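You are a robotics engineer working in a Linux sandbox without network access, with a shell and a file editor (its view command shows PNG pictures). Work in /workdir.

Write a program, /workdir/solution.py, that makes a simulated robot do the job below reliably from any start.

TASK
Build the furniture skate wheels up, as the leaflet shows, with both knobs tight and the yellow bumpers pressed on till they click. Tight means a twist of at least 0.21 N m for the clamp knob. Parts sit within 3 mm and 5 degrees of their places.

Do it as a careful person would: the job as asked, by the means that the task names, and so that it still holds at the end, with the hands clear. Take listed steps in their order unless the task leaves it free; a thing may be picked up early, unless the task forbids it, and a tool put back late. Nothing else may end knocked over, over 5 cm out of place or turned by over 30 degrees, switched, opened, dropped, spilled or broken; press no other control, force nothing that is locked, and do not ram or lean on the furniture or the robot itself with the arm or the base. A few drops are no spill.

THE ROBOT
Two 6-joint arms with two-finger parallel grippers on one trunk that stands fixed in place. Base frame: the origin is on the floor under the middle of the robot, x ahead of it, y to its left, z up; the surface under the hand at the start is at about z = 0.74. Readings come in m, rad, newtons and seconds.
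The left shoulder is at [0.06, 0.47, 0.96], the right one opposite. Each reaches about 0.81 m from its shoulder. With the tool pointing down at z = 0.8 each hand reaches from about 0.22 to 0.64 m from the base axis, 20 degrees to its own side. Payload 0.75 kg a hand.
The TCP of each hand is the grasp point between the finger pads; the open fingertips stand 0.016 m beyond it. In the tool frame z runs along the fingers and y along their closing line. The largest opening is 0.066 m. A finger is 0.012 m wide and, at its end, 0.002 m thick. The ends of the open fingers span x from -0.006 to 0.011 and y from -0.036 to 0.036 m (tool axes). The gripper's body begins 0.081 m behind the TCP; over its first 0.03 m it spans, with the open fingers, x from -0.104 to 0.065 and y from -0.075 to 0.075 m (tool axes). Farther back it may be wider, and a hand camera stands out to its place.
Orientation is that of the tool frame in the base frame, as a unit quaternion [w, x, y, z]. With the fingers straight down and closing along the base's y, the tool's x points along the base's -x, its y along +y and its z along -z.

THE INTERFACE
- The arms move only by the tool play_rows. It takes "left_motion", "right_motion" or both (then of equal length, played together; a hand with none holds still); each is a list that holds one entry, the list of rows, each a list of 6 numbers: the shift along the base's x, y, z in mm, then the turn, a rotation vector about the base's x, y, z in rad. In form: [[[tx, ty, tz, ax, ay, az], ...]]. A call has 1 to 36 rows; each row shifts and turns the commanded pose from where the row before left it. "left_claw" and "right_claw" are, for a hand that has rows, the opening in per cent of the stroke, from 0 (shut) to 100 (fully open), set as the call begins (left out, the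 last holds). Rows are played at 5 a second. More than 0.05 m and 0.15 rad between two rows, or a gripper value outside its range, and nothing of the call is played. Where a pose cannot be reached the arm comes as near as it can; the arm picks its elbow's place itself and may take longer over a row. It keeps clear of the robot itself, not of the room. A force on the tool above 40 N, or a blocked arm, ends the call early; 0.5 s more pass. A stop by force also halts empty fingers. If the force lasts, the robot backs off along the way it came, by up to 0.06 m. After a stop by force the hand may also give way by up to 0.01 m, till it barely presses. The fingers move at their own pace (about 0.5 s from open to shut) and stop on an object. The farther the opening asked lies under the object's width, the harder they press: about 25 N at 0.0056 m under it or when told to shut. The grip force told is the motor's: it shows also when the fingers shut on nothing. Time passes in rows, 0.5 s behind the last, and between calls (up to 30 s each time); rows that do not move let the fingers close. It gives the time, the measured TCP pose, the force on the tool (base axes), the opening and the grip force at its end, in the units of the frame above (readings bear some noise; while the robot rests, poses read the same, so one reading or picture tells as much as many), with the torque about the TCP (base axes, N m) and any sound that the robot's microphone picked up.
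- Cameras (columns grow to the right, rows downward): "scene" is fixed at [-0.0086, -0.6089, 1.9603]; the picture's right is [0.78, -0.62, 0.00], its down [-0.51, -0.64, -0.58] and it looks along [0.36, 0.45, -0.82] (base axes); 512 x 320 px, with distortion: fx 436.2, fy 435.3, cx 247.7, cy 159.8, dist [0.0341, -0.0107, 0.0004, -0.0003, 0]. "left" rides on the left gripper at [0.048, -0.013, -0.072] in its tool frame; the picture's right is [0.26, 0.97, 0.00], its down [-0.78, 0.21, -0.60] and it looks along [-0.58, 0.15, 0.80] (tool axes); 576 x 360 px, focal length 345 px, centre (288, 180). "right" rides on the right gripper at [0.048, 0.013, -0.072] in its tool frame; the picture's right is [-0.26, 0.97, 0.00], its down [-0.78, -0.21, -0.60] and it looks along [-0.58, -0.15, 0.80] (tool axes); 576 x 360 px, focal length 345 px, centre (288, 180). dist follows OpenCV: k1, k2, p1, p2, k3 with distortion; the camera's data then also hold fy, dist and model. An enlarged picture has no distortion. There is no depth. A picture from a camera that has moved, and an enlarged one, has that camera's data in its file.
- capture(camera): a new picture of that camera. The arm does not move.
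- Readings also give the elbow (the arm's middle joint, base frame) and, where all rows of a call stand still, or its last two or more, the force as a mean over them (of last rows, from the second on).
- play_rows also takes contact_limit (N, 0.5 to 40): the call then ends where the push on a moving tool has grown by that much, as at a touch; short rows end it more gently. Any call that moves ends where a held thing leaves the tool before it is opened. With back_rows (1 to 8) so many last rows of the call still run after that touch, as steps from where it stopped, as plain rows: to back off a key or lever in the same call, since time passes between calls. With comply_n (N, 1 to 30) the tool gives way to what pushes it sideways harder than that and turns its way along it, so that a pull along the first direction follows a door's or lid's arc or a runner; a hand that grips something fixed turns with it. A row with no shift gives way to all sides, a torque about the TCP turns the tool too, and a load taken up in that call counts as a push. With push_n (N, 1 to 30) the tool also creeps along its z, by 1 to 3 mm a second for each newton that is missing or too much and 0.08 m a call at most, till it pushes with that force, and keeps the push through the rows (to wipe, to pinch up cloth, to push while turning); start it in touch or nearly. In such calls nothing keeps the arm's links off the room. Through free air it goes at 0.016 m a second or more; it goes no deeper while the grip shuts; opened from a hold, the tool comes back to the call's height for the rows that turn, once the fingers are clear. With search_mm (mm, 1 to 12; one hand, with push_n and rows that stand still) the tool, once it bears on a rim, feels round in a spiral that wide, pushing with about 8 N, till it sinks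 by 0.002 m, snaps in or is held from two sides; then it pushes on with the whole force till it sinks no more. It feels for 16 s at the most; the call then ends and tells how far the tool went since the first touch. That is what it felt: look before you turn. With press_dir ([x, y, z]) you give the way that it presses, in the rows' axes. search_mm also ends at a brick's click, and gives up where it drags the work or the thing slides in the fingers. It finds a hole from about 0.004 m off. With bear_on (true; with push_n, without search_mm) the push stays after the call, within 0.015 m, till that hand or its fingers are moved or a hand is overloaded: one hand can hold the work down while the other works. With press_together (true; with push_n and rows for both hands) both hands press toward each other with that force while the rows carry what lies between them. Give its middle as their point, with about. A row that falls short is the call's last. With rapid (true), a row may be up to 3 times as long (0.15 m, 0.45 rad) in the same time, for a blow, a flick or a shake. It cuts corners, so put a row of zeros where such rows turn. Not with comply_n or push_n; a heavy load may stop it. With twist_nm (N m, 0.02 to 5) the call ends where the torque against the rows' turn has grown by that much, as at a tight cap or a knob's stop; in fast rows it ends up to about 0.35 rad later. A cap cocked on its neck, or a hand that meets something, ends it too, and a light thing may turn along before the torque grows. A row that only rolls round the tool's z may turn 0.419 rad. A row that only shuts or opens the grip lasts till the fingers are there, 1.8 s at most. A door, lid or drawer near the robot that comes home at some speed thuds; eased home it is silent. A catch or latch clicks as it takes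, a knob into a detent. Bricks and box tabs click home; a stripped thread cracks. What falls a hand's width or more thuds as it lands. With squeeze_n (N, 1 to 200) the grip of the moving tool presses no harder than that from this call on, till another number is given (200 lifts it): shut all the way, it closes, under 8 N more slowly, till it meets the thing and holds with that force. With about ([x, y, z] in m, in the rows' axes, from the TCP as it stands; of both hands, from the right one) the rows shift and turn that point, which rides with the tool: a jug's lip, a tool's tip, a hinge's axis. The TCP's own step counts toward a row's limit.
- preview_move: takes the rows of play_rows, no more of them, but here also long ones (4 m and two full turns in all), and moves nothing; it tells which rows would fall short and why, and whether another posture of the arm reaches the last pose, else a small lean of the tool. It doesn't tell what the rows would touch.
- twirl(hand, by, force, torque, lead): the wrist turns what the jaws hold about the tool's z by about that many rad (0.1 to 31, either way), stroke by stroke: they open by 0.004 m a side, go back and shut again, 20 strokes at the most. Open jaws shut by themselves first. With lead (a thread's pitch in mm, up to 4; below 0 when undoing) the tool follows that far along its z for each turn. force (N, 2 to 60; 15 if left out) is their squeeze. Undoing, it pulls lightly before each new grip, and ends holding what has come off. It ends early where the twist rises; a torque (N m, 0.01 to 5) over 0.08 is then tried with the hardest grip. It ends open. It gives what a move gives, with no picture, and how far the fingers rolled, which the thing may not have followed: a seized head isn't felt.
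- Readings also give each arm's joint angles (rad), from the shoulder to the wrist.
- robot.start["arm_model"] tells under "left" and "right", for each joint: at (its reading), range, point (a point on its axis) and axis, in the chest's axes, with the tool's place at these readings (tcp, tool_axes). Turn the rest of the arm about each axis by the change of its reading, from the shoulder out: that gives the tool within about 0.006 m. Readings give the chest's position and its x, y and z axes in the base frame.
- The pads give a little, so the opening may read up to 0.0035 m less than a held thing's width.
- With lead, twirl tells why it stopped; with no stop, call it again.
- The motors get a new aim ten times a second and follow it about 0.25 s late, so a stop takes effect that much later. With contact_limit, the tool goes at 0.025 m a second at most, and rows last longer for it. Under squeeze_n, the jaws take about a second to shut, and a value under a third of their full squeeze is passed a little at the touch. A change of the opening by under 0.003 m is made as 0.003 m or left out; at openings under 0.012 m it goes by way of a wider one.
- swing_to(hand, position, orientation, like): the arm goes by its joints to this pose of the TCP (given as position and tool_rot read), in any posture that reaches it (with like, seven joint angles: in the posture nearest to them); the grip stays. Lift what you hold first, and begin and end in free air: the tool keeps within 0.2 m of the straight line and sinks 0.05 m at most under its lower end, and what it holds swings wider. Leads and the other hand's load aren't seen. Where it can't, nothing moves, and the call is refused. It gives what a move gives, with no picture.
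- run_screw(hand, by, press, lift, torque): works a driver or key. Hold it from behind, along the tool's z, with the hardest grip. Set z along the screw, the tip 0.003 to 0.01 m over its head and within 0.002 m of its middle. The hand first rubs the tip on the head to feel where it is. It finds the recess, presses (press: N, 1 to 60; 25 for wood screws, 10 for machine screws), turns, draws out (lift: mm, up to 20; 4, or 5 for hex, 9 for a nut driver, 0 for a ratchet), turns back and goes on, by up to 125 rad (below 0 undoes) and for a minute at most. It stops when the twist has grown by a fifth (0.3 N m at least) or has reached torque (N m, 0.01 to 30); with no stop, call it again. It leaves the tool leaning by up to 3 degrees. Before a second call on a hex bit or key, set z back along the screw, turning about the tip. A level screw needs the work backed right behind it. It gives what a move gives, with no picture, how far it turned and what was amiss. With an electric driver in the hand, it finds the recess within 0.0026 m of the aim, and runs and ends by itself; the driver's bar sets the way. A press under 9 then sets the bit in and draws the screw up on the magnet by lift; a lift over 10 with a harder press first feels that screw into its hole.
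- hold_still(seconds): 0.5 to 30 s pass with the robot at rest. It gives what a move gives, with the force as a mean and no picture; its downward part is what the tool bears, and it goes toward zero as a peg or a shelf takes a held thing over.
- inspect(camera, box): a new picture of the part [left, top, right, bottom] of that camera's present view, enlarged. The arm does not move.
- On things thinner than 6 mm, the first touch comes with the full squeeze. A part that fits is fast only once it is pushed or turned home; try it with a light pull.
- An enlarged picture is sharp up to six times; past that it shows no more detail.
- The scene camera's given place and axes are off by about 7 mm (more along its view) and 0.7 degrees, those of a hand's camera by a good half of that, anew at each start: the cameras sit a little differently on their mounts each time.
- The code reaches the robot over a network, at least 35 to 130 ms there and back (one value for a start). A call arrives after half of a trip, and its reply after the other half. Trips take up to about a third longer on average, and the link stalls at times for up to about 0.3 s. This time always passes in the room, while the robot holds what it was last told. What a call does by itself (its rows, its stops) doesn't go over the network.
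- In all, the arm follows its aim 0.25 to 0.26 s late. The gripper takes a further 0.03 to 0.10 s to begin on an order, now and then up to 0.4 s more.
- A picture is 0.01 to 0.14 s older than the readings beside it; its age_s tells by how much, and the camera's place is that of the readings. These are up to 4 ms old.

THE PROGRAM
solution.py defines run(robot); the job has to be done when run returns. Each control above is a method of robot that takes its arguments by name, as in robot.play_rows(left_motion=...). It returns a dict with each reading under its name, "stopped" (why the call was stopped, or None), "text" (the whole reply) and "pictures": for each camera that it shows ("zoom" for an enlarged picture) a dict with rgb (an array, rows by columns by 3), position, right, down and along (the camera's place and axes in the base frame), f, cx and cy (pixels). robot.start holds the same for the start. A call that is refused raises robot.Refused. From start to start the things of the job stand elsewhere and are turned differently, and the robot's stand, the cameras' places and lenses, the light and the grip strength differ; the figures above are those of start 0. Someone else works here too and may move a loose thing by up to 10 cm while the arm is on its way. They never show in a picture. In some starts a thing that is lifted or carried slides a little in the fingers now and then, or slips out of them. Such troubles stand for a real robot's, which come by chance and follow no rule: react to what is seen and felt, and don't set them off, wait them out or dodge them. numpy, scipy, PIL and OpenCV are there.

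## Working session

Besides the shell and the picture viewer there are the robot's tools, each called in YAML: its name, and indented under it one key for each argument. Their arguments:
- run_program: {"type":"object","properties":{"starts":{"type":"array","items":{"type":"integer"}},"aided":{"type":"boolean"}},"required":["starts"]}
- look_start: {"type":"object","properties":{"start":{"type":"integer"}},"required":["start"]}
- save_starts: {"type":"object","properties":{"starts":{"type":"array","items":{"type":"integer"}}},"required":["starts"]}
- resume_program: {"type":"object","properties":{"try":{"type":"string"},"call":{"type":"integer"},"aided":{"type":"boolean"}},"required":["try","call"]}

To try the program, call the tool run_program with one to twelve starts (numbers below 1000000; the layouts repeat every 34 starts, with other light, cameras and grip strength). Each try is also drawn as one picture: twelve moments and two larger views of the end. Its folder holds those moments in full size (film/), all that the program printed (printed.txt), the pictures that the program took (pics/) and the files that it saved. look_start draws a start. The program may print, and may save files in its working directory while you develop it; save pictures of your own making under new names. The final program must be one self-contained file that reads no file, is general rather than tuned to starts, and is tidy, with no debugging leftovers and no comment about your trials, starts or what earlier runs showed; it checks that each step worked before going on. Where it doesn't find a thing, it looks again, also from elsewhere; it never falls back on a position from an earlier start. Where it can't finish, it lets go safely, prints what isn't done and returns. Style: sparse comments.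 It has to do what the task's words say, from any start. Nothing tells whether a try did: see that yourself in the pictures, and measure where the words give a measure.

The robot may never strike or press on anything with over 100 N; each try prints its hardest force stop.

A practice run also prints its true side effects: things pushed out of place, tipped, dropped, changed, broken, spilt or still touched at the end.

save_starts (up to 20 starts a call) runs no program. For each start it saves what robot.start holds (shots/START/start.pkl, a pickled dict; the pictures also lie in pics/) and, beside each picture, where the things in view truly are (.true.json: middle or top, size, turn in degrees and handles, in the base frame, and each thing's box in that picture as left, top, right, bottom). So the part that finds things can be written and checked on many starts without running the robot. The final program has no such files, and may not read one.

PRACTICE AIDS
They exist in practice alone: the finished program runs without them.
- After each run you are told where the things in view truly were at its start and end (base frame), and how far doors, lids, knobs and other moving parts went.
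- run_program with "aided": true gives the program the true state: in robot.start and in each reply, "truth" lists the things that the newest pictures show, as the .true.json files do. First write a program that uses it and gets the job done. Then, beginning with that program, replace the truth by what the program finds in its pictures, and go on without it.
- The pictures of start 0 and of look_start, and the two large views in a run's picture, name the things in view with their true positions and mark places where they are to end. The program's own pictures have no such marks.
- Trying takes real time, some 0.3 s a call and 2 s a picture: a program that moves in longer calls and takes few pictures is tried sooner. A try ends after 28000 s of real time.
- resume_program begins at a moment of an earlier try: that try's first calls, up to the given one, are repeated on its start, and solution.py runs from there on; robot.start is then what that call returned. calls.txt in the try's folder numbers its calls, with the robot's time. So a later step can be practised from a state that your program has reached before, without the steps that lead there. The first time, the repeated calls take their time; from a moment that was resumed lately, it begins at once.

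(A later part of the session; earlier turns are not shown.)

```bash
cd /workdir && cat src/e_find.py
```

```text
# ---------------------------------------------------------------- parts

PAD = np.array([2.5, 0, 10]) * MM


class Kind:
    """A sort of part: its shape, how it can lie, how it can be held, and where it goes.

    grasps[hold, way] is the tool's pose in the part's frame. The ways of one hold
    differ only by a turn that the part's symmetry or its axle allows.
    The part meets its pins at guide over its seat and sinks by itself to within rest of it."""

    def __init__(self, name, solids, period, area, falls, width, grasps, places, level, guide, rest):
        self.name, self.solids, self.period, self.area = name, solids, period, area
        self.body, self.middle = [s for s in solids if s.stuff], solids[0].middle
        self.corners = np.vstack([s.corners for s in solids])
        self.skin = np.vstack([self.corners[::2]] + [s.points[::4] for s in solids if s.bulky])
        self.radius = norm(self.corners[:, :2]).max()
        self.falls = [exp(np.array(w) * DEG) for w in falls]
        self.width, self.grasps = width * MM, grasps
        self.seats = [pose(np.r_[at, level] * MM) for at in places]
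        self.guide, self.rest = guide * MM, rest * MM

    def resting(self, R, at):
        """Its pose when it is turned by R and let down with its coloured middle over a point, and the level it meets."""
        T = pose((at - R @ self.middle) * (1, 1, 0), R)
        P = apply(T, self.skin)
        level = ground(P)
        depth = level - P[..., 2]
        return raised(T, depth.max(-1)), np.take_along_axis(level, depth.argmax(-1)[..., None], -1)[..., 0]

    def afloat(self, T):
        """How high its lowest point is over the deck, the board or the table."""
        P = apply(T, self.skin)
        return (P[..., 2] - ground(P)).min(-1)

    def level(self, T):
        """The orientation nearest to T's in which it can lie on level ground."""
        up = min([np.eye(3)] + self.falls, key=lambda R: abs(R[2, 2] - T[2, 2]))[2]
        return Rotation.align_vectors([UP], [T[:3, :3] @ up])[0].as_matrix() @ T[:3, :3]

    def stances(self, R, at):
        """The poses in which it may lie over a point, level or propped on a step, and the doubt about their tilt."""
        T, level = self.resting(R, at)
        yield T, 1.5 * DEG
        for out in np.array([(1, 0, 0), (-1, 0, 0), (0, 1, 0), (0, -1, 0)]):
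            if ground(at + out * 8 * MM) < level <= ground(at - out * self.radius):
                poses, levels = self.resting(exp(np.outer(np.arange(3, 52, 3) * DEG, np.cross(UP, out))) @ R, at)
                if (levels < level).any():
                    yield poses[np.argmax(levels < level)], 4 * DEG

    def crowds(self, T, seat):
        """Whether a part at T is in the way of one that is to go onto a seat."""
        return (abs(apply(inv(seat) @ T, self.skin)[:, :2]) < self.corners[:, :2].max(0) + MM).all(1).any()

    def askew(self, grasp):
        """By how much a grasp of a long part is turned off square; the part yields as the fingers shut."""
        return wrap(np.arctan2(-grasp[..., 0, 1], grasp[..., 1, 1]), np.pi) * (self.solids is BAR)

    def span(self, grasp):
        if self.solids is CASTOR:
            return np.where(abs(grasp[..., 0, 1]) > 0.95, 31 * MM, self.width)
        return np.where(abs(grasp[..., 2, 1]) > 0.95, self.corners[:, 2].max(), self.width)

    def opening(self, grasp, placing=False):
        return np.minimum(self.span(grasp) + (10 if placing else 18) * MM + 0.03 * abs(self.askew(grasp)), 66 * MM)

    def like(self, T, other):
        """The same pose of the part, turned by its symmetry to be nearest to another."""
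        yaw = yaw_of(inv(T) @ other)
        return T @ pose(R=rot(2, yaw - wrap(yaw, np.pi) if self.period == np.pi else yaw))

    def miss(self, T, goal):
        return gap(self.like(T, goal), goal)


def ground(P):
    x, y = abs(P[..., 0]), abs(P[..., 1])
    return np.where((x < 0.1) & (y < 0.15), 0, np.where((x < BOARD_HALF[0]) & (y < BOARD_HALF[1]), BOARD_Z, TABLE_Z))


def grasps(height, depth, tilts, yaws, swings=(0,), skews=(0,), shifts=(0,), rolls=(0,)):
    """Tool poses that bring the pads, depth behind the fingertips, to both sides of a point."""
    t, x, r = grid(tilts, shifts, rolls).T[..., None]
    a, s, k = grid(yaws, swings, skews).T * DEG
    way = pose(UP * height * MM, rot(0, s) @ rot(2, a)) @ pose(x[..., None] * (MM, 0, 0), rot(2, k))
    return way @ aim(np.zeros(3), 0, t * DEG) @ pose(R=rot(2, r * DEG)) @ pose((-PAD[0], 0, (depth - 16) * MM))


def round_grasps(height, depth, half):
    """Holds across a round part, and the two by its end faces."""
    yaws = np.arange(0, 360, 15)
    return np.vstack([grasps(height, depth, np.arange(-180, 180, 5), yaws), grasps(half, 6, [90], yaws, rolls=(90, -90))])


TILTS = np.arange(-65, 66, 5)
CASTORS = Kind("castor", CASTOR, np.pi, (300, 2600), [(0, 111, 0), (97, 0, 0)], 50,
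               np.vstack([grasps(34, 10, TILTS, (0, 180), np.arange(-60, 61, 20)), grasps(32, 8, TILTS, (90, 270), [0] * 7)]),
               CASTOR_SEATS, 0, 8, 0)
BARS = Kind("keeper bar", BAR, np.pi, (900, 4500), [], 32,
            grasps(8, 4, TILTS, (0, 180), skews=(0, -20, 20, -35, 35), shifts=(-32, 0, 32)), STUDS, 3, 23.5, 0)
KNOBS = Kind("clamp knob", KNOB, np.pi / 3, (250, 1500), [(0, 92, 0), (0, 180, 0)], 31,
             round_grasps(20, 6, 13), STUDS, 15, 11.5, 7)
BUMPERS = Kind("bumper", BUMPER, 0, (450, 1700), [(0, 90, 0)], 35, round_grasps(11, 5.5, 10), PEGS, 0, 12.5, 3)
KINDS = (CASTORS, BARS, KNOBS, BUMPERS)


class Part:
    """A part's pose, its seat once it is fitted, and its pose in the hand while it is held."""

    def __init__(self, kind, T, rank=0.0):
        self.kind, self.T, self.seat, self.grip, self.origin = kind, T, None, None, None
        self.rank, self.moves, self.setbacks = rank, 0, 0
        self.checked, self.tight = False, False

    @property
    def middle(self):
        return apply(self.T, self.kind.middle)

    @property
    def burden(self):
        """What it adds to a plan's cost; a part that strays on the deck is best taken first."""
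        return self.setbacks - 3 * (ground(self.middle) == 0)

    def sits(self, seat):
        """Whether it is on the pins of a seat; a round part may still have to be screwed or pressed down."""
        miss = self.kind.miss(self.T, seat)
        aside, above, askew = (6 * MM, 10 * MM, 20 * DEG) if self.kind.rest else (2.5 * MM, 2.3 * MM, 4 * DEG)
        return norm(miss[:2]) < aside and -miss[2] < above and norm(miss[3:]) < askew


def hanging(T):
    """A castor's pose once it has swung level about its axle."""
    return T @ about(rot(0, np.arctan2(-T[2, 1], T[2, 2])), UP * AXLE)


# ---------------------------------------------------------------- finding things

def reaches(view, p, doubt):
    """Search widths in pixels for a thing whose place is known within doubt."""
    first = np.clip(doubt * view.f / norm(p - view.T[:3, 3]), 4, 30)
    return np.geomspace(first, 2, int(np.log(first / 2) / 0.55) + 2).round().astype(int)


def hull(uv):
    """The convex outline of picture points, and its middle."""
    outline = cv2.convexHull(np.asarray(uv, np.float32))
    m = cv2.moments(outline)
    return outline, np.array([m["m10"], m["m01"]]) / max(m["m00"], 1e-6)


def blobs(view, mask, height, areas, fullness=0):
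    """The outlines and places of a mask's patches of some size."""
    mask = cv2.morphologyEx(np.uint8(mask), cv2.MORPH_OPEN, np.ones((5, 5), np.uint8))
    for contour in cv2.findContours(mask, cv2.RETR_EXTERNAL, cv2.CHAIN_APPROX_SIMPLE)[0]:
        outline, uv = hull(contour)
        p = view.on_level(uv, ground(view.on_level(uv, height)) + height)
        area = cv2.contourArea(outline) * ((p - view.T[:3, 3]) @ view.T[:3, 2] / view.f) ** 2 / norm(view.rays(uv))
        full = cv2.contourArea(contour) >= fullness * cv2.contourArea(outline)
        if full and areas[0] < area / MM ** 2 < areas[1] and -0.4 < p[0] < 0.25 and abs(p[1]) < 0.62:
            yield outline, p


def patches(view, kind, known):
    """The outlines and places of what may be parts of a kind, other than the known ones."""
    free = ~view.covered(view.screens[:1] + [(kind.body, p.T) for p in known])
    mask, height = np.uint8(view.maps[kind.body[0].stuff] > 0.5), kind.middle[2]
    if kind is not KNOBS:
        return list(blobs(view, mask & free, height, kind.area))
    dark = np.argwhere((view.maps["dark"] > 0.25) & free)[:, ::-1]
    for hub, p in blobs(view, (view.maps["yellow"] > 0.5) & free, height, (120, 650)):
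        head = dark[norm(dark - hull(hub)[1]) < 18 * MM * view.f / norm(p - view.T[:3, 3])]
        if len(head) > cv2.contourArea(hub) / 5:
            cv2.fillConvexPoly(mask, np.int32(hull(np.vstack([hub[:, 0], head]))[0]), 1)
    found = list(blobs(view, mask & free, height, kind.area))
    # On a shaded table a knob stands out only by being darker still.
    for level in np.arange(3.4, 4.7, 0.1):
        for outline, p in blobs(view, mask & free & (view.light < level), height, (520, 1100), 0.8):
            if all(overlap(outline, other) < 0.6 for other, _ in found):
                found.append((outline, p))
    return found


def overlap(shape, outline):
    shared = cv2.intersectConvexConvex(shape, outline)[0]
    return shared / (cv2.contourArea(shape) + cv2.contourArea(outline) - shared)


def silhouette(view, kind, T):
    return hull(view.project(apply(T, np.vstack([s.corners for s in kind.body]))))


def lying_guesses(view, kind, outline, p):
    """Poses in which a part may lie there: how well each covers the patch, and the doubt about its tilt."""
    turns = [(rot(2, a), 0) for a in np.arange(0, kind.period or 0.1, 15 * DEG)]
    turns += [(rot(2, a) @ R, 2 * DEG) for R in kind.falls for a in np.arange(18) * 20 * DEG]
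    target = hull(outline)[1]

    def recentred(T):
        middle = apply(T, kind.middle)
        shape, uv = silhouette(view, kind, T)
        return shape + np.float32(target - uv), view.on_level(view.project(middle) + target - uv, middle[2])

    for R, rarity in turns:
        for T, doubt in kind.stances(R, recentred(kind.resting(R, p)[0])[1]):
            shape, middle = recentred(T)
            yield overlap(shape, outline), pose(middle - apply(T, kind.middle)) @ T, doubt + rarity


def fit_part(view, kind, guess, cov, doubt, shape=np.eye(4)):
    """Fits a part; shown is how much of it is in sight, score how much of that matches."""
    centre = apply(guess, kind.middle)
    fit = Fit([view], [s.moved(shape) for s in kind.solids], guess, cov, centre, reaches(view, centre, doubt))
    P = apply(fit.T, kind.solids[0].points[::3])
    fit.shown = np.mean(view.holds(view.project(P)) & ~view.hidden(P, view.screens[:1]))
    fit.score = fit.share if fit.count > 8 else 0.0
    return fit


def best_fit(view, kind, guesses, shift):
    """The best fit from a list of poses with the doubt about their tilt; the doubtful ones count less."""
    fits = []
    for T, doubt in guesses:
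        cov = spread((shift, shift, doubt / 35), (doubt, doubt, 40 * shift)) + view.doubt_at(apply(T, kind.middle))
        fit = fit_part(view, kind, T, cov, max(shift, 6 * MM))
        fit.rank = fit.score - doubt / 2
        fits.append(fit)
        if fit.rank > 0.94:
            break
    return max(fits, key=lambda f: f.rank)


def find(view, kind, outline, p):
    """The best fit of a loose part to a patch."""
    guesses = [g[1:] for g in sorted(lying_guesses(view, kind, outline, p), key=lambda g: g[2] / 2 - g[0])[:8]]
    fit = best_fit(view, kind, guesses, 8 * MM)
    if fit.score < 0.75 and norm(p[:2] / (0.125, 0.175)) < 1.4:
        propped = best_fit(view, kind, [(raised(T, 5 * MM), 14 * DEG) for T, _ in guesses[:4]], 8 * MM)
        fit = max(fit, propped, key=lambda f: f.rank)
    return fit


def refind(view, kind, T):
    """The best fit of a part that was seen at T before."""
    guesses = [(T, 2 * DEG)] + list(kind.stances(kind.level(T), apply(T, kind.middle))) + [(T, 8 * DEG)]
    return best_fit(view, kind, guesses, 4 * MM)


def crossing(sightings, near):
    """The point that the sight lines through the middles of some patches pass closest."""
    A, b = 1e-3 * np.eye(3), 1e-3 * near
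    for view, outline in sightings:
        d = unit(view.rays(hull(outline)[1]))
        across = np.eye(3) - np.outer(d, d)
        A, b = A + across, b + across @ view.T[:3, 3]
    return np.linalg.solve(A, b)


def find_anyhow(sightings, kind, middle):
    """The best fit of a part to its patches in several views, whichever way it is turned."""
    views, turn = [view for view, _ in sightings], np.arange(0, 360, 15)
    angles = grid(turn[:12], turn[:12] - 90, turn if kind is CASTORS else turn[:12] - 90)
    a, b, c = (angles if kind.period == np.pi else grid(turn, turn[:13], [0])).T * DEG
    R = rot(2, a) @ rot(1, b) @ rot(0, c)
    guesses = pose(middle - R @ kind.middle, R)
    guesses = guesses[kind.afloat(guesses) > -8 * MM]
    cover = [sum(overlap(silhouette(view, kind, T)[0], outline) for view, outline in sightings) for T in guesses]
    fits, tried = [], []
    for T in guesses[np.argsort(np.negative(cover) + 2 * kind.afloat(guesses))]:
        if all(norm(kind.miss(T, other)[3:]) > 10 * DEG for other in tried):
            tried.append(T)
            fit = Fit(views, kind.solids, T, spread(5 * MM, 12 * DEG), middle, (10, 6, 4, 3, 2))
            afloat = kind.afloat(fit.T)
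            fit.rank = fit.share * (fit.count > 20) - 0.3 * ramp(afloat, -2 * MM, -8 * MM) - 0.05 * ramp(afloat, 2 * MM, 30 * MM)
            fits.append(fit)
            if len(fits) == 30:
                break
    return max(fits, key=lambda f: f.rank, default=None)


def hollow_face(view, T):
    """Which end of a bumper is turned to the camera (1 top, -1 underside, 0 neither), and whether it shows a hole."""
    facing = unit(view.T[:3, 3] - apply(T, BUMPERS.middle)) @ T[:3, 2]
    P = apply(T, lathe([(r, 20 * (facing > 0)) for r in (1, 2.5, 10, 12)], sides=12))
    uv = view.project(P)
    if abs(facing) < 0.45 or not view.holds(uv).all() or view.hidden(P[:24], view.screens).any():
        return 0, False
    u, v = uv.round().astype(int).T
    light = view.rgb[v, u, :2].sum(1)
    note("face", facing, np.median(light[:24]) / np.median(light[24:]))
    return int(np.sign(facing)), np.median(light[:24]) < 0.8 * np.median(light[24:])


def find_deck(view):
    """The deck's rough pose in the view's frame: wood with the dark mat all round it."""
    step, top = 4 * MM, 0.775
    xs, ys = np.arange(0.15, 1.0, step), np.arange(-0.6, 0.6, step)
    uv = view.project(grid(xs, ys, [top])).reshape(len(xs), len(ys), 2).astype(np.float32)
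    free = ~view.covered(view.screens[:1])
    wood, mat = (cv2.remap(view.maps[name] * free, uv, None, cv2.INTER_LINEAR) for name in ("wood", "mat"))
    best = (-np.inf, None)
    for yaw in np.arange(-20, 21, 4) * DEG:
        x, y, _ = abs(grid(np.arange(-45, 46), np.arange(-60, 61), [0]) * step @ rot(2, yaw)).T.reshape(3, 91, 121)
        inside = (x < 0.1) & (y < 0.15)
        pattern = np.float32(inside) - (~inside & (x < 0.145) & (y < 0.21))
        _, score, _, (j, i) = cv2.minMaxLoc(cv2.filter2D(wood - mat, -1, pattern, borderType=cv2.BORDER_CONSTANT))
        best = max(best, (score, pose((xs[i], ys[j], top), rot(2, yaw))), key=lambda b: b[0])
    return best[1]


# ---------------------------------------------------------------- choosing grasps

BACK_OFF = pose(np.array([15, 0, -55]) * MM)


def room(poses, cloud, bodies):
    """For each tool pose, the least free space between the gripper and the things about it."""
    P = apply(poses, cloud)
    margin = np.broadcast_to(2 * MM + 0.05 * norm(cloud * (1, 0, 1) - UP * 16 * MM), P.shape[:2])
    free = P[..., 2] - ground(P) - margin + 2.2 * MM
    lo, hi = P.min((0, 1)) - 0.03, P.max((0, 1)) + 0.03
    for solids, T in bodies:
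        for s in solids:
            middle = apply(T, s.middle)
            if s.bulky and (middle + s.radius > lo).all() and (middle - s.radius < hi).all():
                near = ((P - middle) ** 2).sum(-1) < (s.radius + 0.02) ** 2
                distance = (apply(inv(T), P[near]) @ s.planes[:, :3].T + s.planes[:, 3]).max(1)
                free[near] = np.minimum(free[near], distance - margin[near])
    return free.min(1)


class Options:
    """What each grasp of a part at T costs an arm. Free space is checked only as it matters."""

    def __init__(self, arm, kind, T, bodies, placing=False, guide=0.0):
        askew = abs(kind.askew(kind.grasps))
        self.kind, self.poses, self.bodies = kind, T @ kind.grasps, bodies
        self.own = [(kind.solids, T)]
        self.widths = kind.opening(kind.grasps, placing)
        self.q = arm.joints(self.poses)
        stages = (self.poses, self.poses @ BACK_OFF, raised(self.poses, guide + 0.015))
        spare = np.min([arm.spare(arm.joints(P)) for P in stages], 0)
        up = self.poses[..., 2, :3]
        sight, slant, lean = np.arccos(np.clip([-up @ arm.mount[:3, 2], up[..., 1], -up[..., 2]], -1, 1)) / DEG
        cost = (ramp(spare, 0.15, 0) ** 2 + (sight / 70) ** 2 + ((slant - 90) / 35) ** 2 + (lean / 60) ** 2 + 4 * askew
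                + (1.2 if guide else 0.5) * ramp(arm.bend(self.q), 1.0, 0.3) ** 2 + (guide > 0) * 2.5 * ramp(sight, 30, 60))
        aside = norm(apply(kind.grasps, PAD)[..., :2]) > 0.01
        cost += 0.5 * aside + 1.0 * (kind.span(kind.grasps) < kind.width) + arm.retried(self.poses)
        self.open = (spare > 0) & (lean < 67) & ~(placing & (askew > 0.1)) & ~((guide > 0) & aside)
        self.cost = np.where(self.open, cost, np.inf)

    def check(self, rank):
        chosen = self.open & (rank <= np.sort(np.where(self.open, rank, np.inf), None)[30]) & np.isfinite(rank)
        if chosen.any():
            cloud, bodies = np.array([gripper(w) for w in self.widths[chosen]]), self.bodies + self.own
            free = np.minimum(*(room(self.poses[chosen] @ T, cloud, bodies) for T in (np.eye(4), BACK_OFF)))
            self.cost[chosen] += np.where(free > -1.5 * MM, ramp(free, 2 * MM, 0) / 2 + 3 * ramp(free, 0, -1.5 * MM), np.inf)
            self.open &= ~chosen

    def least(self):
        while self.open.flat[self.cost.argmin()]:
            self.check(self.cost)
        return self.cost.min()

    def pair(self, puts):
        """The cheapest hold that serves both to pick here and to put there: its cost and the two grasps."""
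        roll = abs(self.q[:, :, None, 5] - puts.q[:, None, :, 5])
        extra = 0.15 * roll + (self.kind is CASTORS) * 2 * ramp(roll, 2.2, 3)
        while True:
            cost = self.cost[:, :, None] + puts.cost[:, None] + extra
            hold, i, j = np.unravel_index(cost.argmin(), cost.shape)
            if np.isinf(cost.min()) or not (self.open[hold, i] or puts.open[hold, j]):
                return cost.min(), self.kind.grasps[hold, i], self.kind.grasps[hold, j]
            self.check(cost.min(2))
            puts.check(cost.min(1))
```

```bash
cd /workdir && sed -n 1,370p src/f_job.py
```

```text
# ---------------------------------------------------------------- the job

MAT_TINT = np.array([-0.01, -0.10])
SURVEY = np.array([(-90, 300), (60, 300), (-20, 420), (130, 400), (-170, 250), (110, 200), (-120, 430),
                   (-40, 90), (90, 80), (-190, 80), (-260, 330), (20, 520)]) * MM
PITCH = 1.25 * MM
SNUG, TIGHT = 0.2, 0.47
SURE = 3
SHOVE = 40 * MM


def note(*words):
    pass


class Eyes:
    """Keeps track of the bench and of the parts on it."""

    def __init__(self, robot):
        self.robot = robot
        self.arms = [Arm(robot, side) for side in HANDS]
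        self.parts, self.bench, self.active = [], BENCH, None
        self.lost, self.awkward = None, []

    def loose(self, kind=None):
        held = [arm.held for arm in self.arms]
        return [p for p in self.parts if kind in (None, p.kind) and p.seat is None and p not in held]

    def vacant(self, kind):
        return [seat for seat in kind.seats if not any(p.seat is seat for p in self.parts)]

    def use(self, arm):
        if self.active not in (None, arm):
            self.park(self.active)
        self.active = arm

    def park(self, arm, outward=-0.15):
        q = np.array([outward * arm.sign, -0.25, 1.9, 0, 1.35, np.clip(arm.q[5], -2.7, 2.7)])
        arm.travel(arm.tool(q))

    def look(self, arm, shot=None):
        """A new picture, with the hand's pose set right by what it shows of the bench."""
        view = arm.view(shot or arm.shoot())
        tool, doubt, pair = arm.tool(), arm.doubt(), view.screens[0][0]
        view.screens += [(p.kind.solids, p.T) for p in self.loose()]
        if arm.held:
            view.screens.append((arm.held.kind.solids, tool @ arm.held.grip))
        view.pivot, view.cov, ahead = tool[:3, 3], doubt, view.on_level(view.centre, 0)
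        size = np.sqrt(np.trace(view.doubt_at(ahead)[:3, :3]))
        offsets = [(0, 0)] if size < 7 * MM else grid((0, -1, 1), (0, -1, 1)) * min(size, 15 * MM)
        fit = max((Fit([view], self.bench, np.eye(4), doubt, view.pivot, reaches(view, ahead, 2.5 * size),
                       start=np.r_[d, 0, 0, 0, 0]) for d in offsets), key=lambda f: f.count)
        view.anchored = fit.share > 0.45 and fit.count > 30
        note("look", arm, view, fit)
        if view.anchored:
            view.T, view.cov = inv(fit.T) @ view.T, fit.cov
            arm.learn(inv(fit.T) @ tool, fit.cov)
        view.screens = [(pair, arm.tool()), ([s for s in self.bench if s.bulky], np.eye(4))]
        return view

    def balance(self, arm, view):
        """Takes the camera's colour cast from the mat."""
        P = grid(np.arange(-140, 141, 10), np.arange(-420, 421, 10), [-20]) * MM
        uv = view.project(P)
        u, v = uv[view.holds(uv) & ~view.hidden(P, view.screens)].astype(int).T
        if len(u) > 50:
            arm.cast = np.median(view.tints[v, u], 0) - MAT_TINT

    def scan(self, view, known=()):
        """Brings the list of loose parts up to date, but for the known ones; returns those that the view shows."""
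        seen = list(known)
        for kind in KINDS:
            done = [p for p in self.parts if p.kind is kind and (p.seat is not None or p in known)]
            for outline, p in patches(view, kind, done):
                if not view.holds(outline, 2).all() and any(norm(q.middle - p) < 0.05 for q in self.loose(kind)):
                    continue
                if any(q.rank >= SURE and overlap(silhouette(view, kind, q.T)[0], outline) > 0.85 for q in self.loose(kind)):
                    continue
                fit = find(view, kind, outline, p)
                note("found", kind, view, fit)
                clash = any(norm(q.middle - apply(fit.T, kind.middle)) < 32 * MM for q in self.parts if q.kind is not kind)
                if fit.score > (0.68 if fit.shown > 0.95 else 0.8) and fit.shown > 0.7 and not clash:
                    seen.append(self.enter(kind, fit, known))
        for part in self.loose():
            if part not in seen and self.gone(view, part):
                note("gone", part.kind.name, part.middle)
                self.parts.remove(part)
        return seen

    def gone(self, view, part):
        P = apply(part.T, part.kind.solids[0].corners[::5] / 2 + part.kind.middle / 2)
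        uv, others = view.project(P), [(p.kind.solids, p.T) for p in self.loose() if p is not part]
        if not view.holds(uv, 15).all() or view.hidden(P, view.screens + others).any():
            return False
        u, v = uv.astype(int).T
        return sum(view.maps[s.stuff][v, u].mean() for s in part.kind.body) < 0.08

    def enter(self, kind, fit, known):
        new = Part(kind, fit.T, fit.rank + fit.shown)
        for part in self.loose(kind):
            if norm(part.middle - new.middle) < 26 * MM:
                same = norm(part.middle - new.middle) < 8 * MM
                if part not in known and not (same and part.rank > new.rank):
                    part.T, part.rank, part.checked = new.T, new.rank, False
                return part
        self.parts.append(new)
        return new

    def update(self, view, part):
        """Finds a part again about where it was; tells whether it is there."""
        fit = refind(view, part.kind, part.T)
        note("refit", part.kind, view, fit)
        there = bool(fit.score > 0.62)
        part.T, part.rank = (fit.T, SURE) if there else (part.T, 0)
        return there

    def confirm(self, arm, part):
        view = self.look(arm)
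        if not self.update(view, part) and part not in self.scan(view):
            self.lose(part, part.middle)
            raise Setback("it is not where it was put")

    def lose(self, part, near):
        self.parts, self.lost = [p for p in self.parts if p is not part], near

    def begin(self):
        """Each arm finds its camera's place, the deck, and the parts on its side."""
        for arm in self.arms:
            self.park(arm)
            arm.calibrate([self.robot.start["pictures"][arm.side], arm.shoot()])
        for arm in self.arms:
            self.use(arm)
            for x, y in ((0.5, 0.17), (0.56, 0.1), (0.45, 0.25), (0.58, 0.25)):
                arm.base = np.eye(4)
                arm.travel(arm.overview(np.array([x, y * arm.sign]), 1.14))
                shot = arm.shoot()
                arm.base = inv(find_deck(arm.view(shot)))
                view = self.look(arm, shot)
                if view.anchored:
                    self.balance(arm, view)
                    break
            else:
                raise Setback("the deck was not found")
            for n, at in enumerate(SURVEY[:7]):
                here = [p.kind for p in self.parts if p.T[1, 3] * arm.sign > 0]
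                if n >= 2 and all(2 * here.count(kind) >= len(kind.seats) for kind in KINDS):
                    break
                self.survey(arm, at * (1, arm.sign))

    def survey(self, arm, at):
        self.use(arm)
        arm.travel(arm.overview(at, 0.28), **arm.claw(0.066))
        view = self.look(arm)
        self.scan(view)
        return view

    def search(self, kind, near):
        """Looks about a point, and then all over the bench, until another part of a kind shows."""
        known, studied = [p for p in self.parts if p.kind is kind], []
        places = sorted(np.vstack([SURVEY, SURVEY * (1, -1)]), key=lambda at: (at[1] * near[1] < 0, norm(at - near[:2])))
        for at in [near[:2]] + places:
            arm = self.arms[int(at[1] < 0)]
            view = self.survey(arm, at)
            known = [p for p in known if p in self.parts]
            leads = [(find(view, kind, outline, p).score, p) for outline, p in patches(view, kind, known)]
            for score, p in sorted(leads, key=lambda lead: -lead[0]):
                if score > 0.5 * (kind is KNOBS) - 0.01 and all(norm(p - q) > 25 * MM for q in studied):
                    studied.append(p)
                    if self.study(arm, kind, p, known):
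                        return
            if any(p not in known for p in self.loose(kind)):
                return

    def study(self, arm, kind, p, known):
        """Looks at a patch from several sides; tells whether it is a part, lying in whatever way."""
        poses, sides = arm.viewpoints(p)
        sightings, cost = [], -sides[:, 2]
        for _ in range(5 if len(poses) else 0):
            k = np.argmin(cost + 0.05 * abs(arm.joints(poses) - arm.q).sum(1))
            cost = cost + 2 * ramp(norm(sides - sides[k]), 0.7, 0)
            if room(poses[k, None], gripper(0.066), self.obstacles()) < 0:
                continue
            arm.travel(poses[k])
            view = self.look(arm)
            off = [(norm(hull(outline)[1] - view.project(p)), outline) for outline, _ in patches(view, kind, known)]
            off, outline = min(off, key=lambda pair: pair[0], default=(np.inf, None))
            if off < 70:
                sightings.append((view, outline))
                p = crossing(sightings, p)
            if len(sightings) == 3:
                break
        fit = find_anyhow(sightings, kind, p) if len(sightings) > 1 else None
        note("studied", kind, sightings, fit)
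        if not fit or fit.rank < 0.65:
            return False
        part = Part(kind, fit.T, SURE)
        self.parts = [q for q in self.parts if q.kind is not kind or q in known or norm(q.middle - p) > 45 * MM] + [part]
        if kind is BUMPERS:
            for view, _ in sightings:
                self.orient(view, part)
        return True

    def check_ends(self, arm, part):
        """Looks at an end of a fallen bumper, to tell on which side its hole is."""
        poses = (part.T @ BUMPERS.grasps[::2] @ pose(np.array([60, 0, -100]) * MM)).reshape(-1, 4, 4)
        facing = abs(unit(apply(poses, arm.mount[:3, 3]) - part.middle) @ part.T[:3, 2])
        cost = abs(facing - 0.8) + abs(poses[:, 2, 1]) + (1 + poses[:, 2, 2]) / 2
        fine = (arm.spare(arm.joints(poses)) > 0.05) & (apply(poses, gripper(0.066)[::4])[..., 2].min(1) > 0.03)
        self.use(arm)
        for T in poses[fine][np.argsort(cost[fine])][:30:10]:
            if room(T[None], gripper(0.066), self.obstacles(part)) > 0:
                arm.travel(T, **arm.claw(0.066))
                view = self.look(arm)
                if not self.update(view, part):
                    break
                self.orient(view, part)
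                if part.checked:
                    break
        part.checked = True

    def orient(self, view, part):
        end, hole = hollow_face(view, part.T)
        if end and hole != (end < 0):
            part.T = part.T @ about(rot(0, np.pi), BUMPERS.middle)
        part.checked |= end != 0

    def obstacles(self, part=None):
        fixed = [s for s in self.bench + AROUND if s not in BOARD + DECK[:1]]
        return [(fixed, np.eye(4))] + [(p.kind.solids, p.T) for p in self.loose() if p is not part]


class Planner(Eyes):
    """Chooses the arm, the part and the grasp."""

    def options(self, arm, part, T=None, guide=0.0):
        return Options(arm, part.kind, part.T if T is None else T, self.obstacles(part), T is not None, guide)

    def spots(self, arm, part):
        """Poses on free, flat places in which to set a part down for a new grasp, the handiest first."""
        kind, shoulder = part.kind, apply(arm.base, arm.chain.shoulder)
        P = np.vstack([grid(np.arange(-100, 101, 40), np.r_[-380:-200:40, 220:390:40], [0]),
                       grid([-215], np.arange(-360, 361, 60), [0]), grid((-50, 0, 50), [0], [0])]) * MM
        P = [p for p in P if all(norm((p - q.middle)[:2]) > kind.radius + q.kind.radius + 12 * MM
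                                 for q in self.parts if q is not part)]
        P.sort(key=lambda p: abs(norm((p - shoulder)[:2]) - 0.47) + 0.2 * norm(p - part.middle))
        stances = [(np.eye(3), (30, -30, 60, -60, 0) if kind.period == np.pi else (0,))]
        if lean_of(part.T) > 1:
            stances += [(rot(1, 15 * DEG), (0, 180))] if kind is CASTORS else [
                (R, (180, 150, 210, 90, -90, 0, 30, -30)) for R in kind.falls[:1]]
        if lean_of(part.T) > 2.5:
            stances += [(part.T[:3, :3], (0,))]
        for R, turns in stances:
            for p in P[:8]:
                heading = np.arctan2(p[1] - shoulder[1], p[0] - shoulder[0])
                for turn in turns:
                    yield kind.resting(rot(2, heading + arm.sign * turn * DEG) @ R, p)[0]

    def candidates(self, kind, seat):
        """The parts to choose from for a seat: one that lies in its way, else those on its side, else any."""
        loose = [p for p in self.loose(kind) if not any(p.sits(other) for other in self.vacant(kind))]
        return [p for p in loose if kind.crowds(p.T, seat)] or [p for p in loose if p.T[1, 3] * seat[1, 3] > 0] or loose

    def plan(self, parts, seat):
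        """The next transfer toward a seat: its cost, arm, part, goal, and the grasps to pick and to put."""
        best, staged = (np.inf,), []
        for part in parts:
            for arm in self.arms:
                picks, puts = self.options(arm, part), self.options(arm, part, seat, part.kind.guide)
                cost, first, last = picks.pair(puts)
                best = min(best, (cost + part.burden, arm, part, seat, first, last), key=lambda plan: plan[0])
                staged.append((picks, puts, arm, part))
        if not staged:
            return best
        floor, puts, setter = min(((puts.least(), puts, arm) for _, puts, arm, _ in staged), key=lambda s: s[0])
        for picks, _, arm, part in sorted(staged, key=lambda s: s[0].least() + s[3].burden + (s[2] is not setter)):
            least = picks.least() + floor + part.burden + 2.5 + 3 * part.moves
            for spot in self.spots(setter, part):
                if best[0] <= least + 1:
                    break
                cost, first, last = picks.pair(self.options(arm, part, spot))
                if cost + floor + 2.5 < best[0]:
                    onward = min(self.options(setter, part, spot).pair(puts)[0], 20 + 10 * lean_of(spot))
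                    cost += onward + part.burden + 1.5 + 3 * part.moves
                    best = min(best, (cost, arm, part, spot, first, last), key=lambda plan: plan[0])
        return best

    def shoves(self, arm, part):
        """Points and directions for shoving a part, the one that leaves it handiest first."""
        kind, ranked = part.kind, []
        for heading, shift in grid(np.arange(0, 360, 30), (-35, 0, 35) if kind is BARS else [0]):
            way, point = rot(2, heading * DEG)[:, 0], part.middle + part.T[:3, 0] * shift * MM
            leverage = np.cross(point - part.middle, way)[2] / (25 * MM)
            slide = SHOVE / (1 + leverage ** 2)
            *_, (T, _) = kind.stances(rot(2, slide * leverage / (25 * MM)) @ kind.level(part.T), part.middle + slide * way)
            cost = min(Options(arm, kind, T, self.obstacles(part)).least(), 10)
            ranked.append((cost + 10 * norm(T[:3, 3] - apply(arm.base, arm.chain.shoulder)), point, way))
        return [shove[1:] for shove in sorted(ranked, key=lambda shove: shove[0])]

    def rake(self, arm, part):
        """The tool's poses for the best shove that the shut fingertips have the reach and the room for."""
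        cloud, bodies = gripper(0), self.obstacles(part)
        hands = grasps(0, 0, np.arange(0, 61, 10), np.arange(0, 360, 15), rolls=(0, 90, -90)).reshape(-1, 1, 4, 4)
        for point, way in self.shoves(arm, part):
            poses = pose(point * (1, 1, 0) + UP * TABLE_Z + np.outer(np.arange(-70, 41, 5) * MM, way)) @ hands
            poses = poses[arm.spare(arm.joints(poses[:, 14])) > 0]
            cost = 2 * poses[:, 0, 2, 2] + abs(poses[:, 0, 2, 1]) + abs(arm.joints(poses[:, 14])[:, 5]) / 3
            for stroke in poses[np.argsort(cost)]:
                P = apply(stroke, cloud)
                stroke = raised(stroke, (ground(P) - P[..., 2]).max(1) + 3 * MM)
                first = np.argmax(room(stroke, cloud, [(part.kind.solids, part.T)]) < 0) - 1
                stroke = stroke[first:first + 11]
                if (first >= 0 and arm.spare(arm.joints(stroke)).min() > 0 and room(stroke, cloud, bodies).min() > -MM
                        and room(stroke, cloud, [(part.kind.solids, part.T)]).min() < -5 * MM):
                    return stroke
        return None

    def stroke(self, knob, seat):
        """The arm and the stroke for turning a knob; a stretched arm keeps its height badly and comes last."""
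        for bend in 0.65, 0.55, 0.45, 0.35:
            arm, poses = max(((arm, self.sweep(arm, knob, seat, bend)) for arm in self.arms), key=lambda pair: len(pair[1]))
            if len(poses) > 3 - (bend < 0.4):
                return arm, poses
        raise Setback("there is no room to turn it")

    def sweep(self, arm, knob, seat, bend):
        """The longest clockwise stroke about a knob, as poses of the tool in the seat's frame."""
        best, bodies = [], self.obstacles(knob)
        for tilt in sorted(range(-50, 51, 5), key=abs):
            poses = grasps(18, 6, [tilt], np.arange(720, 0, -10))[0]
            q = arm.joints(seat @ poses)
            fine = (arm.spare(q) > 0.05) & (arm.spare(arm.joints(raised(seat @ poses, 20 * MM))) > 0.01)
            fine &= (arm.bend(q) > bend) & (abs(np.diff(q, axis=0, prepend=q[:1])).max(1) < 0.6)
            if fine.any():
                fine[fine] = room(seat @ poses[fine], gripper(46 * MM), bodies) > 0
            runs = ndimage.label(fine)[0]
            for k in range(1, runs.max() + 1):
                run = poses[runs == k]
                n = min(len(run) if len(run) < 7 else (len(run) - 1) // 6 * 6 + 1, 19)
                if n > len(best):
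                    best = run[(len(run) - n) // 2:][:n]
        return best


class Job(Planner):
    """Handles the parts."""

    def pick(self, arm, part, grasp):
        kind, planned = part.kind, part.T
        self.use(arm)
        arm.travel(planned @ grasp @ BACK_OFF, **arm.claw(kind.opening(grasp)))
        view = self.look(arm)
        there = self.update(view, part)
        if part not in self.scan(view, [part] * there):
            self.lose(part, planned[:3, 3])
            raise Setback("it is no longer where it was")
        if kind is BUMPERS:
            self.orient(view, part)
        T = kind.like(part.T, planned)
        moved, target = gap(planned, T), T @ grasp
        if (norm(moved[:3]) > 12 * MM or norm(moved[3:]) > 12 * DEG or arm.spare(arm.joints(target)) < -0.04
                or room(target[None], gripper(kind.opening(grasp)), self.obstacles(part)) < -3 * MM):
            raise Setback("it lies otherwise than it seemed")
        arm.line(raised(target, 6 * MM))
        arm.ease(target)
        if arm.bearing:
            arm.line(raised(arm.tool(), 2 * MM), touching=True)
        width = arm.grip(0)
        note("width", width)
```

```bash
cd /workdir && sed -n 371,720p src/f_job.py
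```

```text
        if not -9 * MM < width - kind.span(grasp) < 3 * MM:
            arm.grip(kind.opening(grasp))
            arm.line(arm.tool() @ BACK_OFF)
            self.lose(part, part.middle)
            raise Setback("the fingers did not close on it")
        part.grip = inv(arm.tool()) @ T @ pose(R=rot(2, kind.askew(grasp)))
        part.grip[1, 3] -= apply(part.grip @ grasp, PAD)[1]
        arm.held, part.origin = part, arm.tool()
        arm.line(raised(arm.tool(), 25 * MM), 12 * MM, touching=True)
        if arm.tool()[2, 3] < part.origin[2, 3] + 8 * MM:
            arm.line(part.origin, touching=True)
            self.release(arm)
            raise Setback("it is stuck")

    def in_hand(self, arm):
        """Looks where the hand is and how the part sits in the fingers."""
        part, kind = arm.held, arm.held.kind
        if arm.width < 12 * MM:
            raise Setback("it slipped out of the fingers")
        view = self.look(arm)
        tool = arm.tool()
        guess, axes = tool @ part.grip, tool[:3, :3]
        turn = (4 if kind.period == np.pi else 2) * DEG
        across = part.grip[1, :3]
        squash = (kind is BUMPERS) * np.clip(1 - (arm.width + 1.2 * MM) / kind.span(inv(part.grip)), 0, 0.09)
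        shape = about(np.eye(3) - squash * np.outer(across, across), kind.middle)
        fits = [fit_part(view, kind, T, spread(np.array([2.5, 1, 2.5]) * MM, turn, axes), 4 * MM, shape)
                for T in [guess] + [hanging(guess)] * (kind is CASTORS)]
        if max(f.score for f in fits) < 0.8:
            guesses = [about(exp(axes[:, 1] * a * DEG), apply(tool, PAD)) @ guess for a in (0, -15, 15, -30, 30)]
            guesses += [guess @ about(rot(0, a * DEG), UP * AXLE) if kind is CASTORS else raised(guess, a * 0.6 * MM)
                        for a in (-10, 10)]
            for T in guesses:
                fits.append(fit_part(view, kind, T, spread(np.array([6, 1.5, 6]) * MM, 2 * turn, axes), 9 * MM, shape))
                fits[-1].score -= 0.08
        fit = max(fits, key=lambda f: f.score)
        note("held", kind, view, fit)
        if fit.score > 0.4:
            part.grip = inv(tool) @ fit.T
        return fit.score > 0.4

    def aimed(self, arm, tool, goal):
        """The tool's pose, near the given one, that brings the held part to goal."""
        return goal @ inv(arm.held.kind.like(tool @ arm.held.grip, goal)) @ tool

    def miss(self, arm, goal):
        return arm.held.kind.miss(arm.tool() @ arm.held.grip, goal)

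    def align(self, arm, goal, height):
        """Brings the held part square over its goal."""
        kind, hover = arm.held.kind, raised(goal, height)
        for n in range(4):
            target = self.aimed(arm, arm.tool(), goal)
            if (arm.spare(arm.joints(target)) < -0.06
                    or room(target[None], gripper(arm.width), self.obstacles()) < -3.5 * MM):
                raise Setback("it has shifted too far in the fingers")
            arm.descend(raised(target, height))
            seen = self.in_hand(arm)
            miss = self.miss(arm, hover)
            note("hover", miss)
            square = norm(miss[3:]) < ((1.3 if kind.period == np.pi else 2.5) + 0.4 * n) * DEG
            if seen and square and norm(miss[:2]) < 4 * MM and miss[2] < 6 * MM:
                return
        raise Setback("it could not be brought over its place")

    def lower(self, arm, goal, guide):
        """Lets the held part down in steps, steered until it meets its pins; returns the height that is left."""
        miss, waits = self.miss(arm, goal)[:3], 0
        asked = -miss[2]
        while asked > -2.5 * MM and -miss[2] - asked < 5 * MM and -miss[2] > 0.3 * MM:
            height = -miss[2]
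            free = height > guide + 1.2 * MM
            step = min((7 if not -6 * MM < height - guide < 14 * MM else 4) * MM, asked + 2.6 * MM)
            if guide and free and height < guide + 6 * MM and norm(miss[:2]) > 1.1 * MM and waits < 3:
                step, waits = 0.6 * MM, waits + 1
            arm.steer(apply(arm.tool(), arm.held.grip[:3, 3]), np.r_[0.8 * free * miss[:2], -step], height - step < guide + MM)
            miss, asked = self.miss(arm, goal)[:3], asked - step
            if -miss[2] > guide + 3 * MM:
                asked = max(asked, -miss[2] - 3 * MM)
            note("step", miss, asked)
        return -miss[2]

    def insert(self, arm, seat):
        kind = arm.held.kind
        goal, guide = raised(seat, kind.rest), kind.guide - kind.rest
        for n in range(5):
            self.align(arm, goal, guide + 12 * MM)
            aside = rot(2, n * 120 * DEG)[:, 0] * (n > 1) * 1.1 * MM
            left = self.lower(arm, pose(aside) @ goal, guide)
            if left < (min(3 * MM, guide / 2) if n < 2 else guide - 2.5 * MM):
                return
            arm.line(raised(arm.tool(), guide - left + 25 * MM), 10 * MM, touching=True)
            self.in_hand(arm)
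        raise Setback("it does not go onto its pins")

    def release(self, arm):
        """Lets go, backs off and looks where the part has come to rest."""
        part, arm.held = arm.held, None
        part.T = arm.tool() @ part.grip
        arm.grip(arm.width + 12 * MM)
        arm.line(arm.tool() @ BACK_OFF, 12 * MM, touching=True)
        self.confirm(arm, part)

    def set_down(self, arm, tool, goal):
        arm.travel(self.aimed(arm, tool, raised(goal, 40 * MM)))
        self.in_hand(arm)
        arm.descend(self.aimed(arm, arm.tool(), raised(goal, 10 * MM)))
        self.lower(arm, goal, 0)
        self.release(arm)

    def transfer(self, arm, part, goal, first, last, seat):
        kind = part.kind
        arm.tried += [part.T @ first, goal @ last]
        self.pick(arm, part, first)
        if kind is CASTORS and abs(part.T[2, 0]) < 0.5:
            part.grip = inv(goal @ last) @ hanging(goal @ last @ part.grip)
        if goal is not seat:
            part.moves += 1
            return self.set_down(arm, goal @ last, goal)
        arm.travel(self.aimed(arm, goal @ last, raised(goal, kind.guide + 40 * MM)))
        self.in_hand(arm)
        self.insert(arm, seat)
        if kind is BUMPERS:
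            self.press(arm, seat)
        self.release(arm)

    def loosen(self, part, seat):
        """Has a part that no grasp serves looked at afresh; if that was done before, shoves it first."""
        arm, before = self.arms[int(part.middle[1] < 0)], part.middle
        again = any(norm(before - p) < 10 * MM for p in self.awkward)
        fits = any(np.isfinite(self.options(either, part, seat).least()) for either in self.arms)
        stroke = self.rake(arm, part) if again and fits else None
        self.awkward.append(before)
        if stroke is not None:
            self.use(arm)
            arm.travel(raised(stroke[0], 40 * MM), **arm.claw(0))
            if self.update(self.look(arm), part) and norm(part.middle - before) < 6 * MM:
                arm.descend(raised(stroke[0], 5 * MM))
                arm.ease(stroke[0])
                arm.trace(arm.posture(stroke[1:]), 6 * MM, touching=True, may_stop=True)
                note("shoved", arm, stroke[-1])
                arm.line(raised(arm.tool(), 30 * MM), 12 * MM, touching=True)
        self.lose(part, part.middle)

    def clicked(self, seat):
        return any(norm(at - seat[:2, 3]) < 60 * MM for arm in self.arms for at in arm.clicks)

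    def press(self, arm, seat):
        """Pushes straight down, ever harder, until the bumper snaps home."""
        for force in 12, 18, 24, 30:
            if self.clicked(seat) or arm.push(force):
                break
            note("press", force, "snap" * self.clicked(seat))
        arm.push(2)

    def press_on_top(self, bumper, seat):
        """Presses a bumper that sits on its peg with the shut fingertips."""
        puts = [self.options(arm, bumper, seat) for arm in self.arms]
        arm, put = min(zip(self.arms, puts), key=lambda pair: pair[1].least())
        R = put.poses.reshape(-1, 4, 4)[put.cost.argmin(), :3, :3]
        target = pose(apply(seat, UP * 23 * MM) - R @ (3 * MM, 0, 16 * MM), R)
        self.use(arm)
        arm.travel(raised(target, 40 * MM), **arm.claw(0))
        self.look(arm)
        arm.descend(raised(target, 8 * MM))
        arm.ease(raised(target, -2 * MM))
        self.press(arm, seat)
        arm.line(arm.tool() @ BACK_OFF, touching=True)
        arm.grip(0.05)
        self.confirm(arm, bumper)
        if not self.clicked(seat):
            raise Setback("it does not click")

    def gauge(self, arm, knob, seat):
        """Looks how high a knob stands on its stud."""
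        view = self.look(arm)
        cov = spread(np.array([0.7, 0.7, 2.5]) * MM, np.array([1.5, 1.5, 12]) * DEG) + view.doubt_at(knob.middle)
        guess = pose(np.r_[seat[:2, 3], knob.T[2, 3]])
        fit = max((fit_part(view, KNOBS, guess @ pose(R=rot(2, a * DEG)), cov, 4 * MM) for a in (0, 20, 40)),
                  key=lambda f: f.score)
        note("refit", KNOBS, view, fit)
        if fit.score > 0.5:
            knob.T = pose(np.r_[seat[:2, 3], fit.T[2, 3]], rot(2, yaw_of(fit.T)))
        return knob.T[2, 3] - seat[2, 3]

    def turn(self, arm, poses, gently):
        """One stroke, from grip to letting go. Returns the highest twist, or None if the fingers met no knob."""
        if not arm.lag_known or gap(arm.tool(), poses[0])[2] > 6 * MM:
            arm.descend(raised(poses[0], 5 * MM))
        arm.ease(poses[0], 2 * MM)
        twists = []
        if 22 * MM < arm.grip(0, 200 if gently else 12) < 35 * MM:
            # The hand bears down a little all the while, so as not to lift the deck out of its jig.
            poses = raised(poses, min(gap(poses[0], arm.tool())[2], 0))
            if gently:
                steps = np.vstack([between(A, B, 3)[:-1] for A, B in zip(poses, poses[1:])])
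                for goal in arm.led(arm.posture(steps)[1:], 3):
                    stopped = arm.send([goal], True)
                    note("twist", arm, poses[0])
                    twists.append(arm.torque)
                    if stopped or np.mean(twists[-2:]) > TIGHT:
                        break
            else:
                stopped = arm.trace(arm.posture(poses[1:]), 20 * MM, touching=True, push=3, may_stop=True, twist_nm=0.15)
                note("stroke", arm, poses[-1])
                twists.append(min(max(arm.torque, stopped * SNUG), TIGHT))
        arm.grip(46 * MM)
        return np.mean(twists[-2:]) if twists else None

    def screw(self, knob, seat):
        """Runs a knob down its stud, stroke by stroke, and tightens it in small steps."""
        arm, stroke = self.stroke(knob, seat)
        self.use(arm)
        arm.travel(raised(seat, 40 * MM) @ stroke[0], **arm.claw(46 * MM))
        height = self.gauge(arm, knob, seat)
        arm.descend(raised(seat, height + 5 * MM) @ stroke[0])
        sweep, turned, twists = (len(stroke) - 1) * 10, 0, [0, 0]
        note("sweep", arm.side, sweep, np.arccos(-stroke[0][2, 2]) / DEG)
        while turned < 3600:
            poses = raised(seat, np.clip(height - turned % 720 / 360 * PITCH, 0, 8 * MM)) @ stroke
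            twists.append(self.turn(arm, poses, twists[-1] >= SNUG))
            if twists[-1] is None:
                break
            knob.tight = twists[-1] > TIGHT or min(twists[-3:]) > 0.33
            if knob.tight:
                break
            back = poses[:norm(gap(arm.tool()[None], poses)[:, 3:]).argmin() + 1][::-1]
            arm.trace(arm.posture(back), 30 * MM, touching=True)
            turned += sweep
            if turned % 720 < sweep:
                height = self.gauge(arm, knob, seat)
        arm.line(raised(arm.tool(), 35 * MM), 12 * MM, touching=True)
        if not knob.tight:
            self.confirm(arm, knob)
            raise Setback("it does not come tight")
        if self.gauge(arm, knob, seat) > 3.5 * MM:
            knob.tight = False
            raise Setback("it is tight, but not down on its bar")

    def put_back(self, arm):
        """Sets the held part down on a free spot, or else where it was."""
        part = arm.held
        turns = pose(R=rot(2, np.arange(12) * 30 * DEG))
        spots = np.vstack([spot @ turns for spot in self.spots(arm, part) if lean_of(spot) < 0.1])
        tools = spots @ inv(part.grip)
        q = arm.joints(tools)
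        fine = np.minimum(arm.spare(q), arm.spare(arm.joints(tools @ BACK_OFF))) > 0.08
        for k in sorted(np.flatnonzero(fine), key=lambda k: abs(q[k] - arm.q).sum())[:40]:
            if room(tools[k, None], gripper(arm.width + 12 * MM), self.obstacles()) > 0:
                return self.set_down(arm, tools[k], spots[k])
        self.set_down(arm, part.origin, part.origin @ part.grip)

    def recover(self):
        """After a setback: frees the hand, and notes what it has dropped."""
        arm = self.active
        arm.rest(1.0)
        part = arm.held
        if part and arm.width < 12 * MM:
            self.lose(part, arm.tool()[:3, 3])
            arm.held = None
        elif part:
            part.setbacks += 1
            part.T = arm.tool() @ part.grip
            if any(part.sits(seat) for seat in self.vacant(part.kind)):
                self.release(arm)
            else:
                self.put_back(arm)
        elif arm.width < 40 * MM:
            arm.grip(arm.width + 12 * MM)

    def advance(self, kind, seat):
        """Takes the next step toward filling a seat."""
        part = next((p for p in self.loose(kind) if p.sits(seat)), None)
        if self.lost is not None or not self.loose(kind):
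            near, self.lost = seat[:3, 3] * (0, 3, 0) if self.lost is None else self.lost, None
            self.search(kind, near)
        elif not part:
            parts = self.candidates(kind, seat)
            cost, *plan = self.plan(parts, seat)
            if not plan:
                if parts:
                    self.loosen(min(parts, key=lambda p: norm(p.middle - seat[:3, 3])), seat)
                raise NoWay("no way was found to bring it there")
            note("plan", kind, seat, (cost, *plan))
            arm, part, goal, first, last = plan
            if kind is BUMPERS and lean_of(part.T) > 1 and not part.checked:
                self.check_ends(arm, part)
            else:
                self.transfer(arm, part, goal, first, last, seat)
        elif kind is KNOBS and not part.tight:
            self.screw(part, seat)
        elif kind is BUMPERS and not self.clicked(seat):
            self.press_on_top(part, seat)
        else:
            part.seat = seat
            part.T = kind.like(seat, part.T)
            self.bench = self.bench + [s.moved(part.T) for s in kind.solids]

    def fit_all(self, kind):
        seats = sorted(kind.seats, key=lambda T: (-T[1, 3] * self.active.sign, -T[0, 3]))
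        for _ in range(10 + 6 * len(seats)):
            try:
                self.advance(kind, seats[0])
            except (Setback, self.robot.Refused) as why:
                print("%s: %s" % (kind.name, why))
                self.free_hand(kind)
                if isinstance(why, NoWay):
                    seats = seats[1:] + seats[:1]
            seats = [seat for seat in seats if any(seat is T for T in self.vacant(kind))]
            if not seats:
                return
        raise Setback("a %s could not be fitted" % kind.name)

    def free_hand(self, kind):
        for _ in range(3):
            try:
                return self.recover()
            except (Setback, self.robot.Refused) as why:
                print("%s: %s" % (kind.name, why))
        raise Setback("the hand could not be freed")

    def clear_away(self):
        """Opens a hand that still holds something, and swings both arms aside."""
        arm = self.active
        if arm and arm.held:
            arm.send([raised(arm.command, -20 * MM * k) for k in range(1, 12)], True, contact_limit=10)
            arm.grip(0.066)
            arm.held = None
        for either in sorted(self.arms, key=lambda other: other is not arm):
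            self.park(either, 0.2)


def run(robot):
    job = Job(robot)
    try:
        job.begin()
        for kind in KINDS:
            job.fit_all(kind)
    except (Setback, robot.Refused) as why:
        print("Stopped: %s." % why)
    try:
        job.clear_away()
    except (Setback, robot.Refused) as why:
        print("The arms are not parked: %s." % why)
    undone = ["%d x %s" % (len(job.vacant(kind)), kind.name) for kind in KINDS if job.vacant(kind)]
    print("Not fitted: %s." % ", ".join(undone) if undone else "The skate is built.")
```

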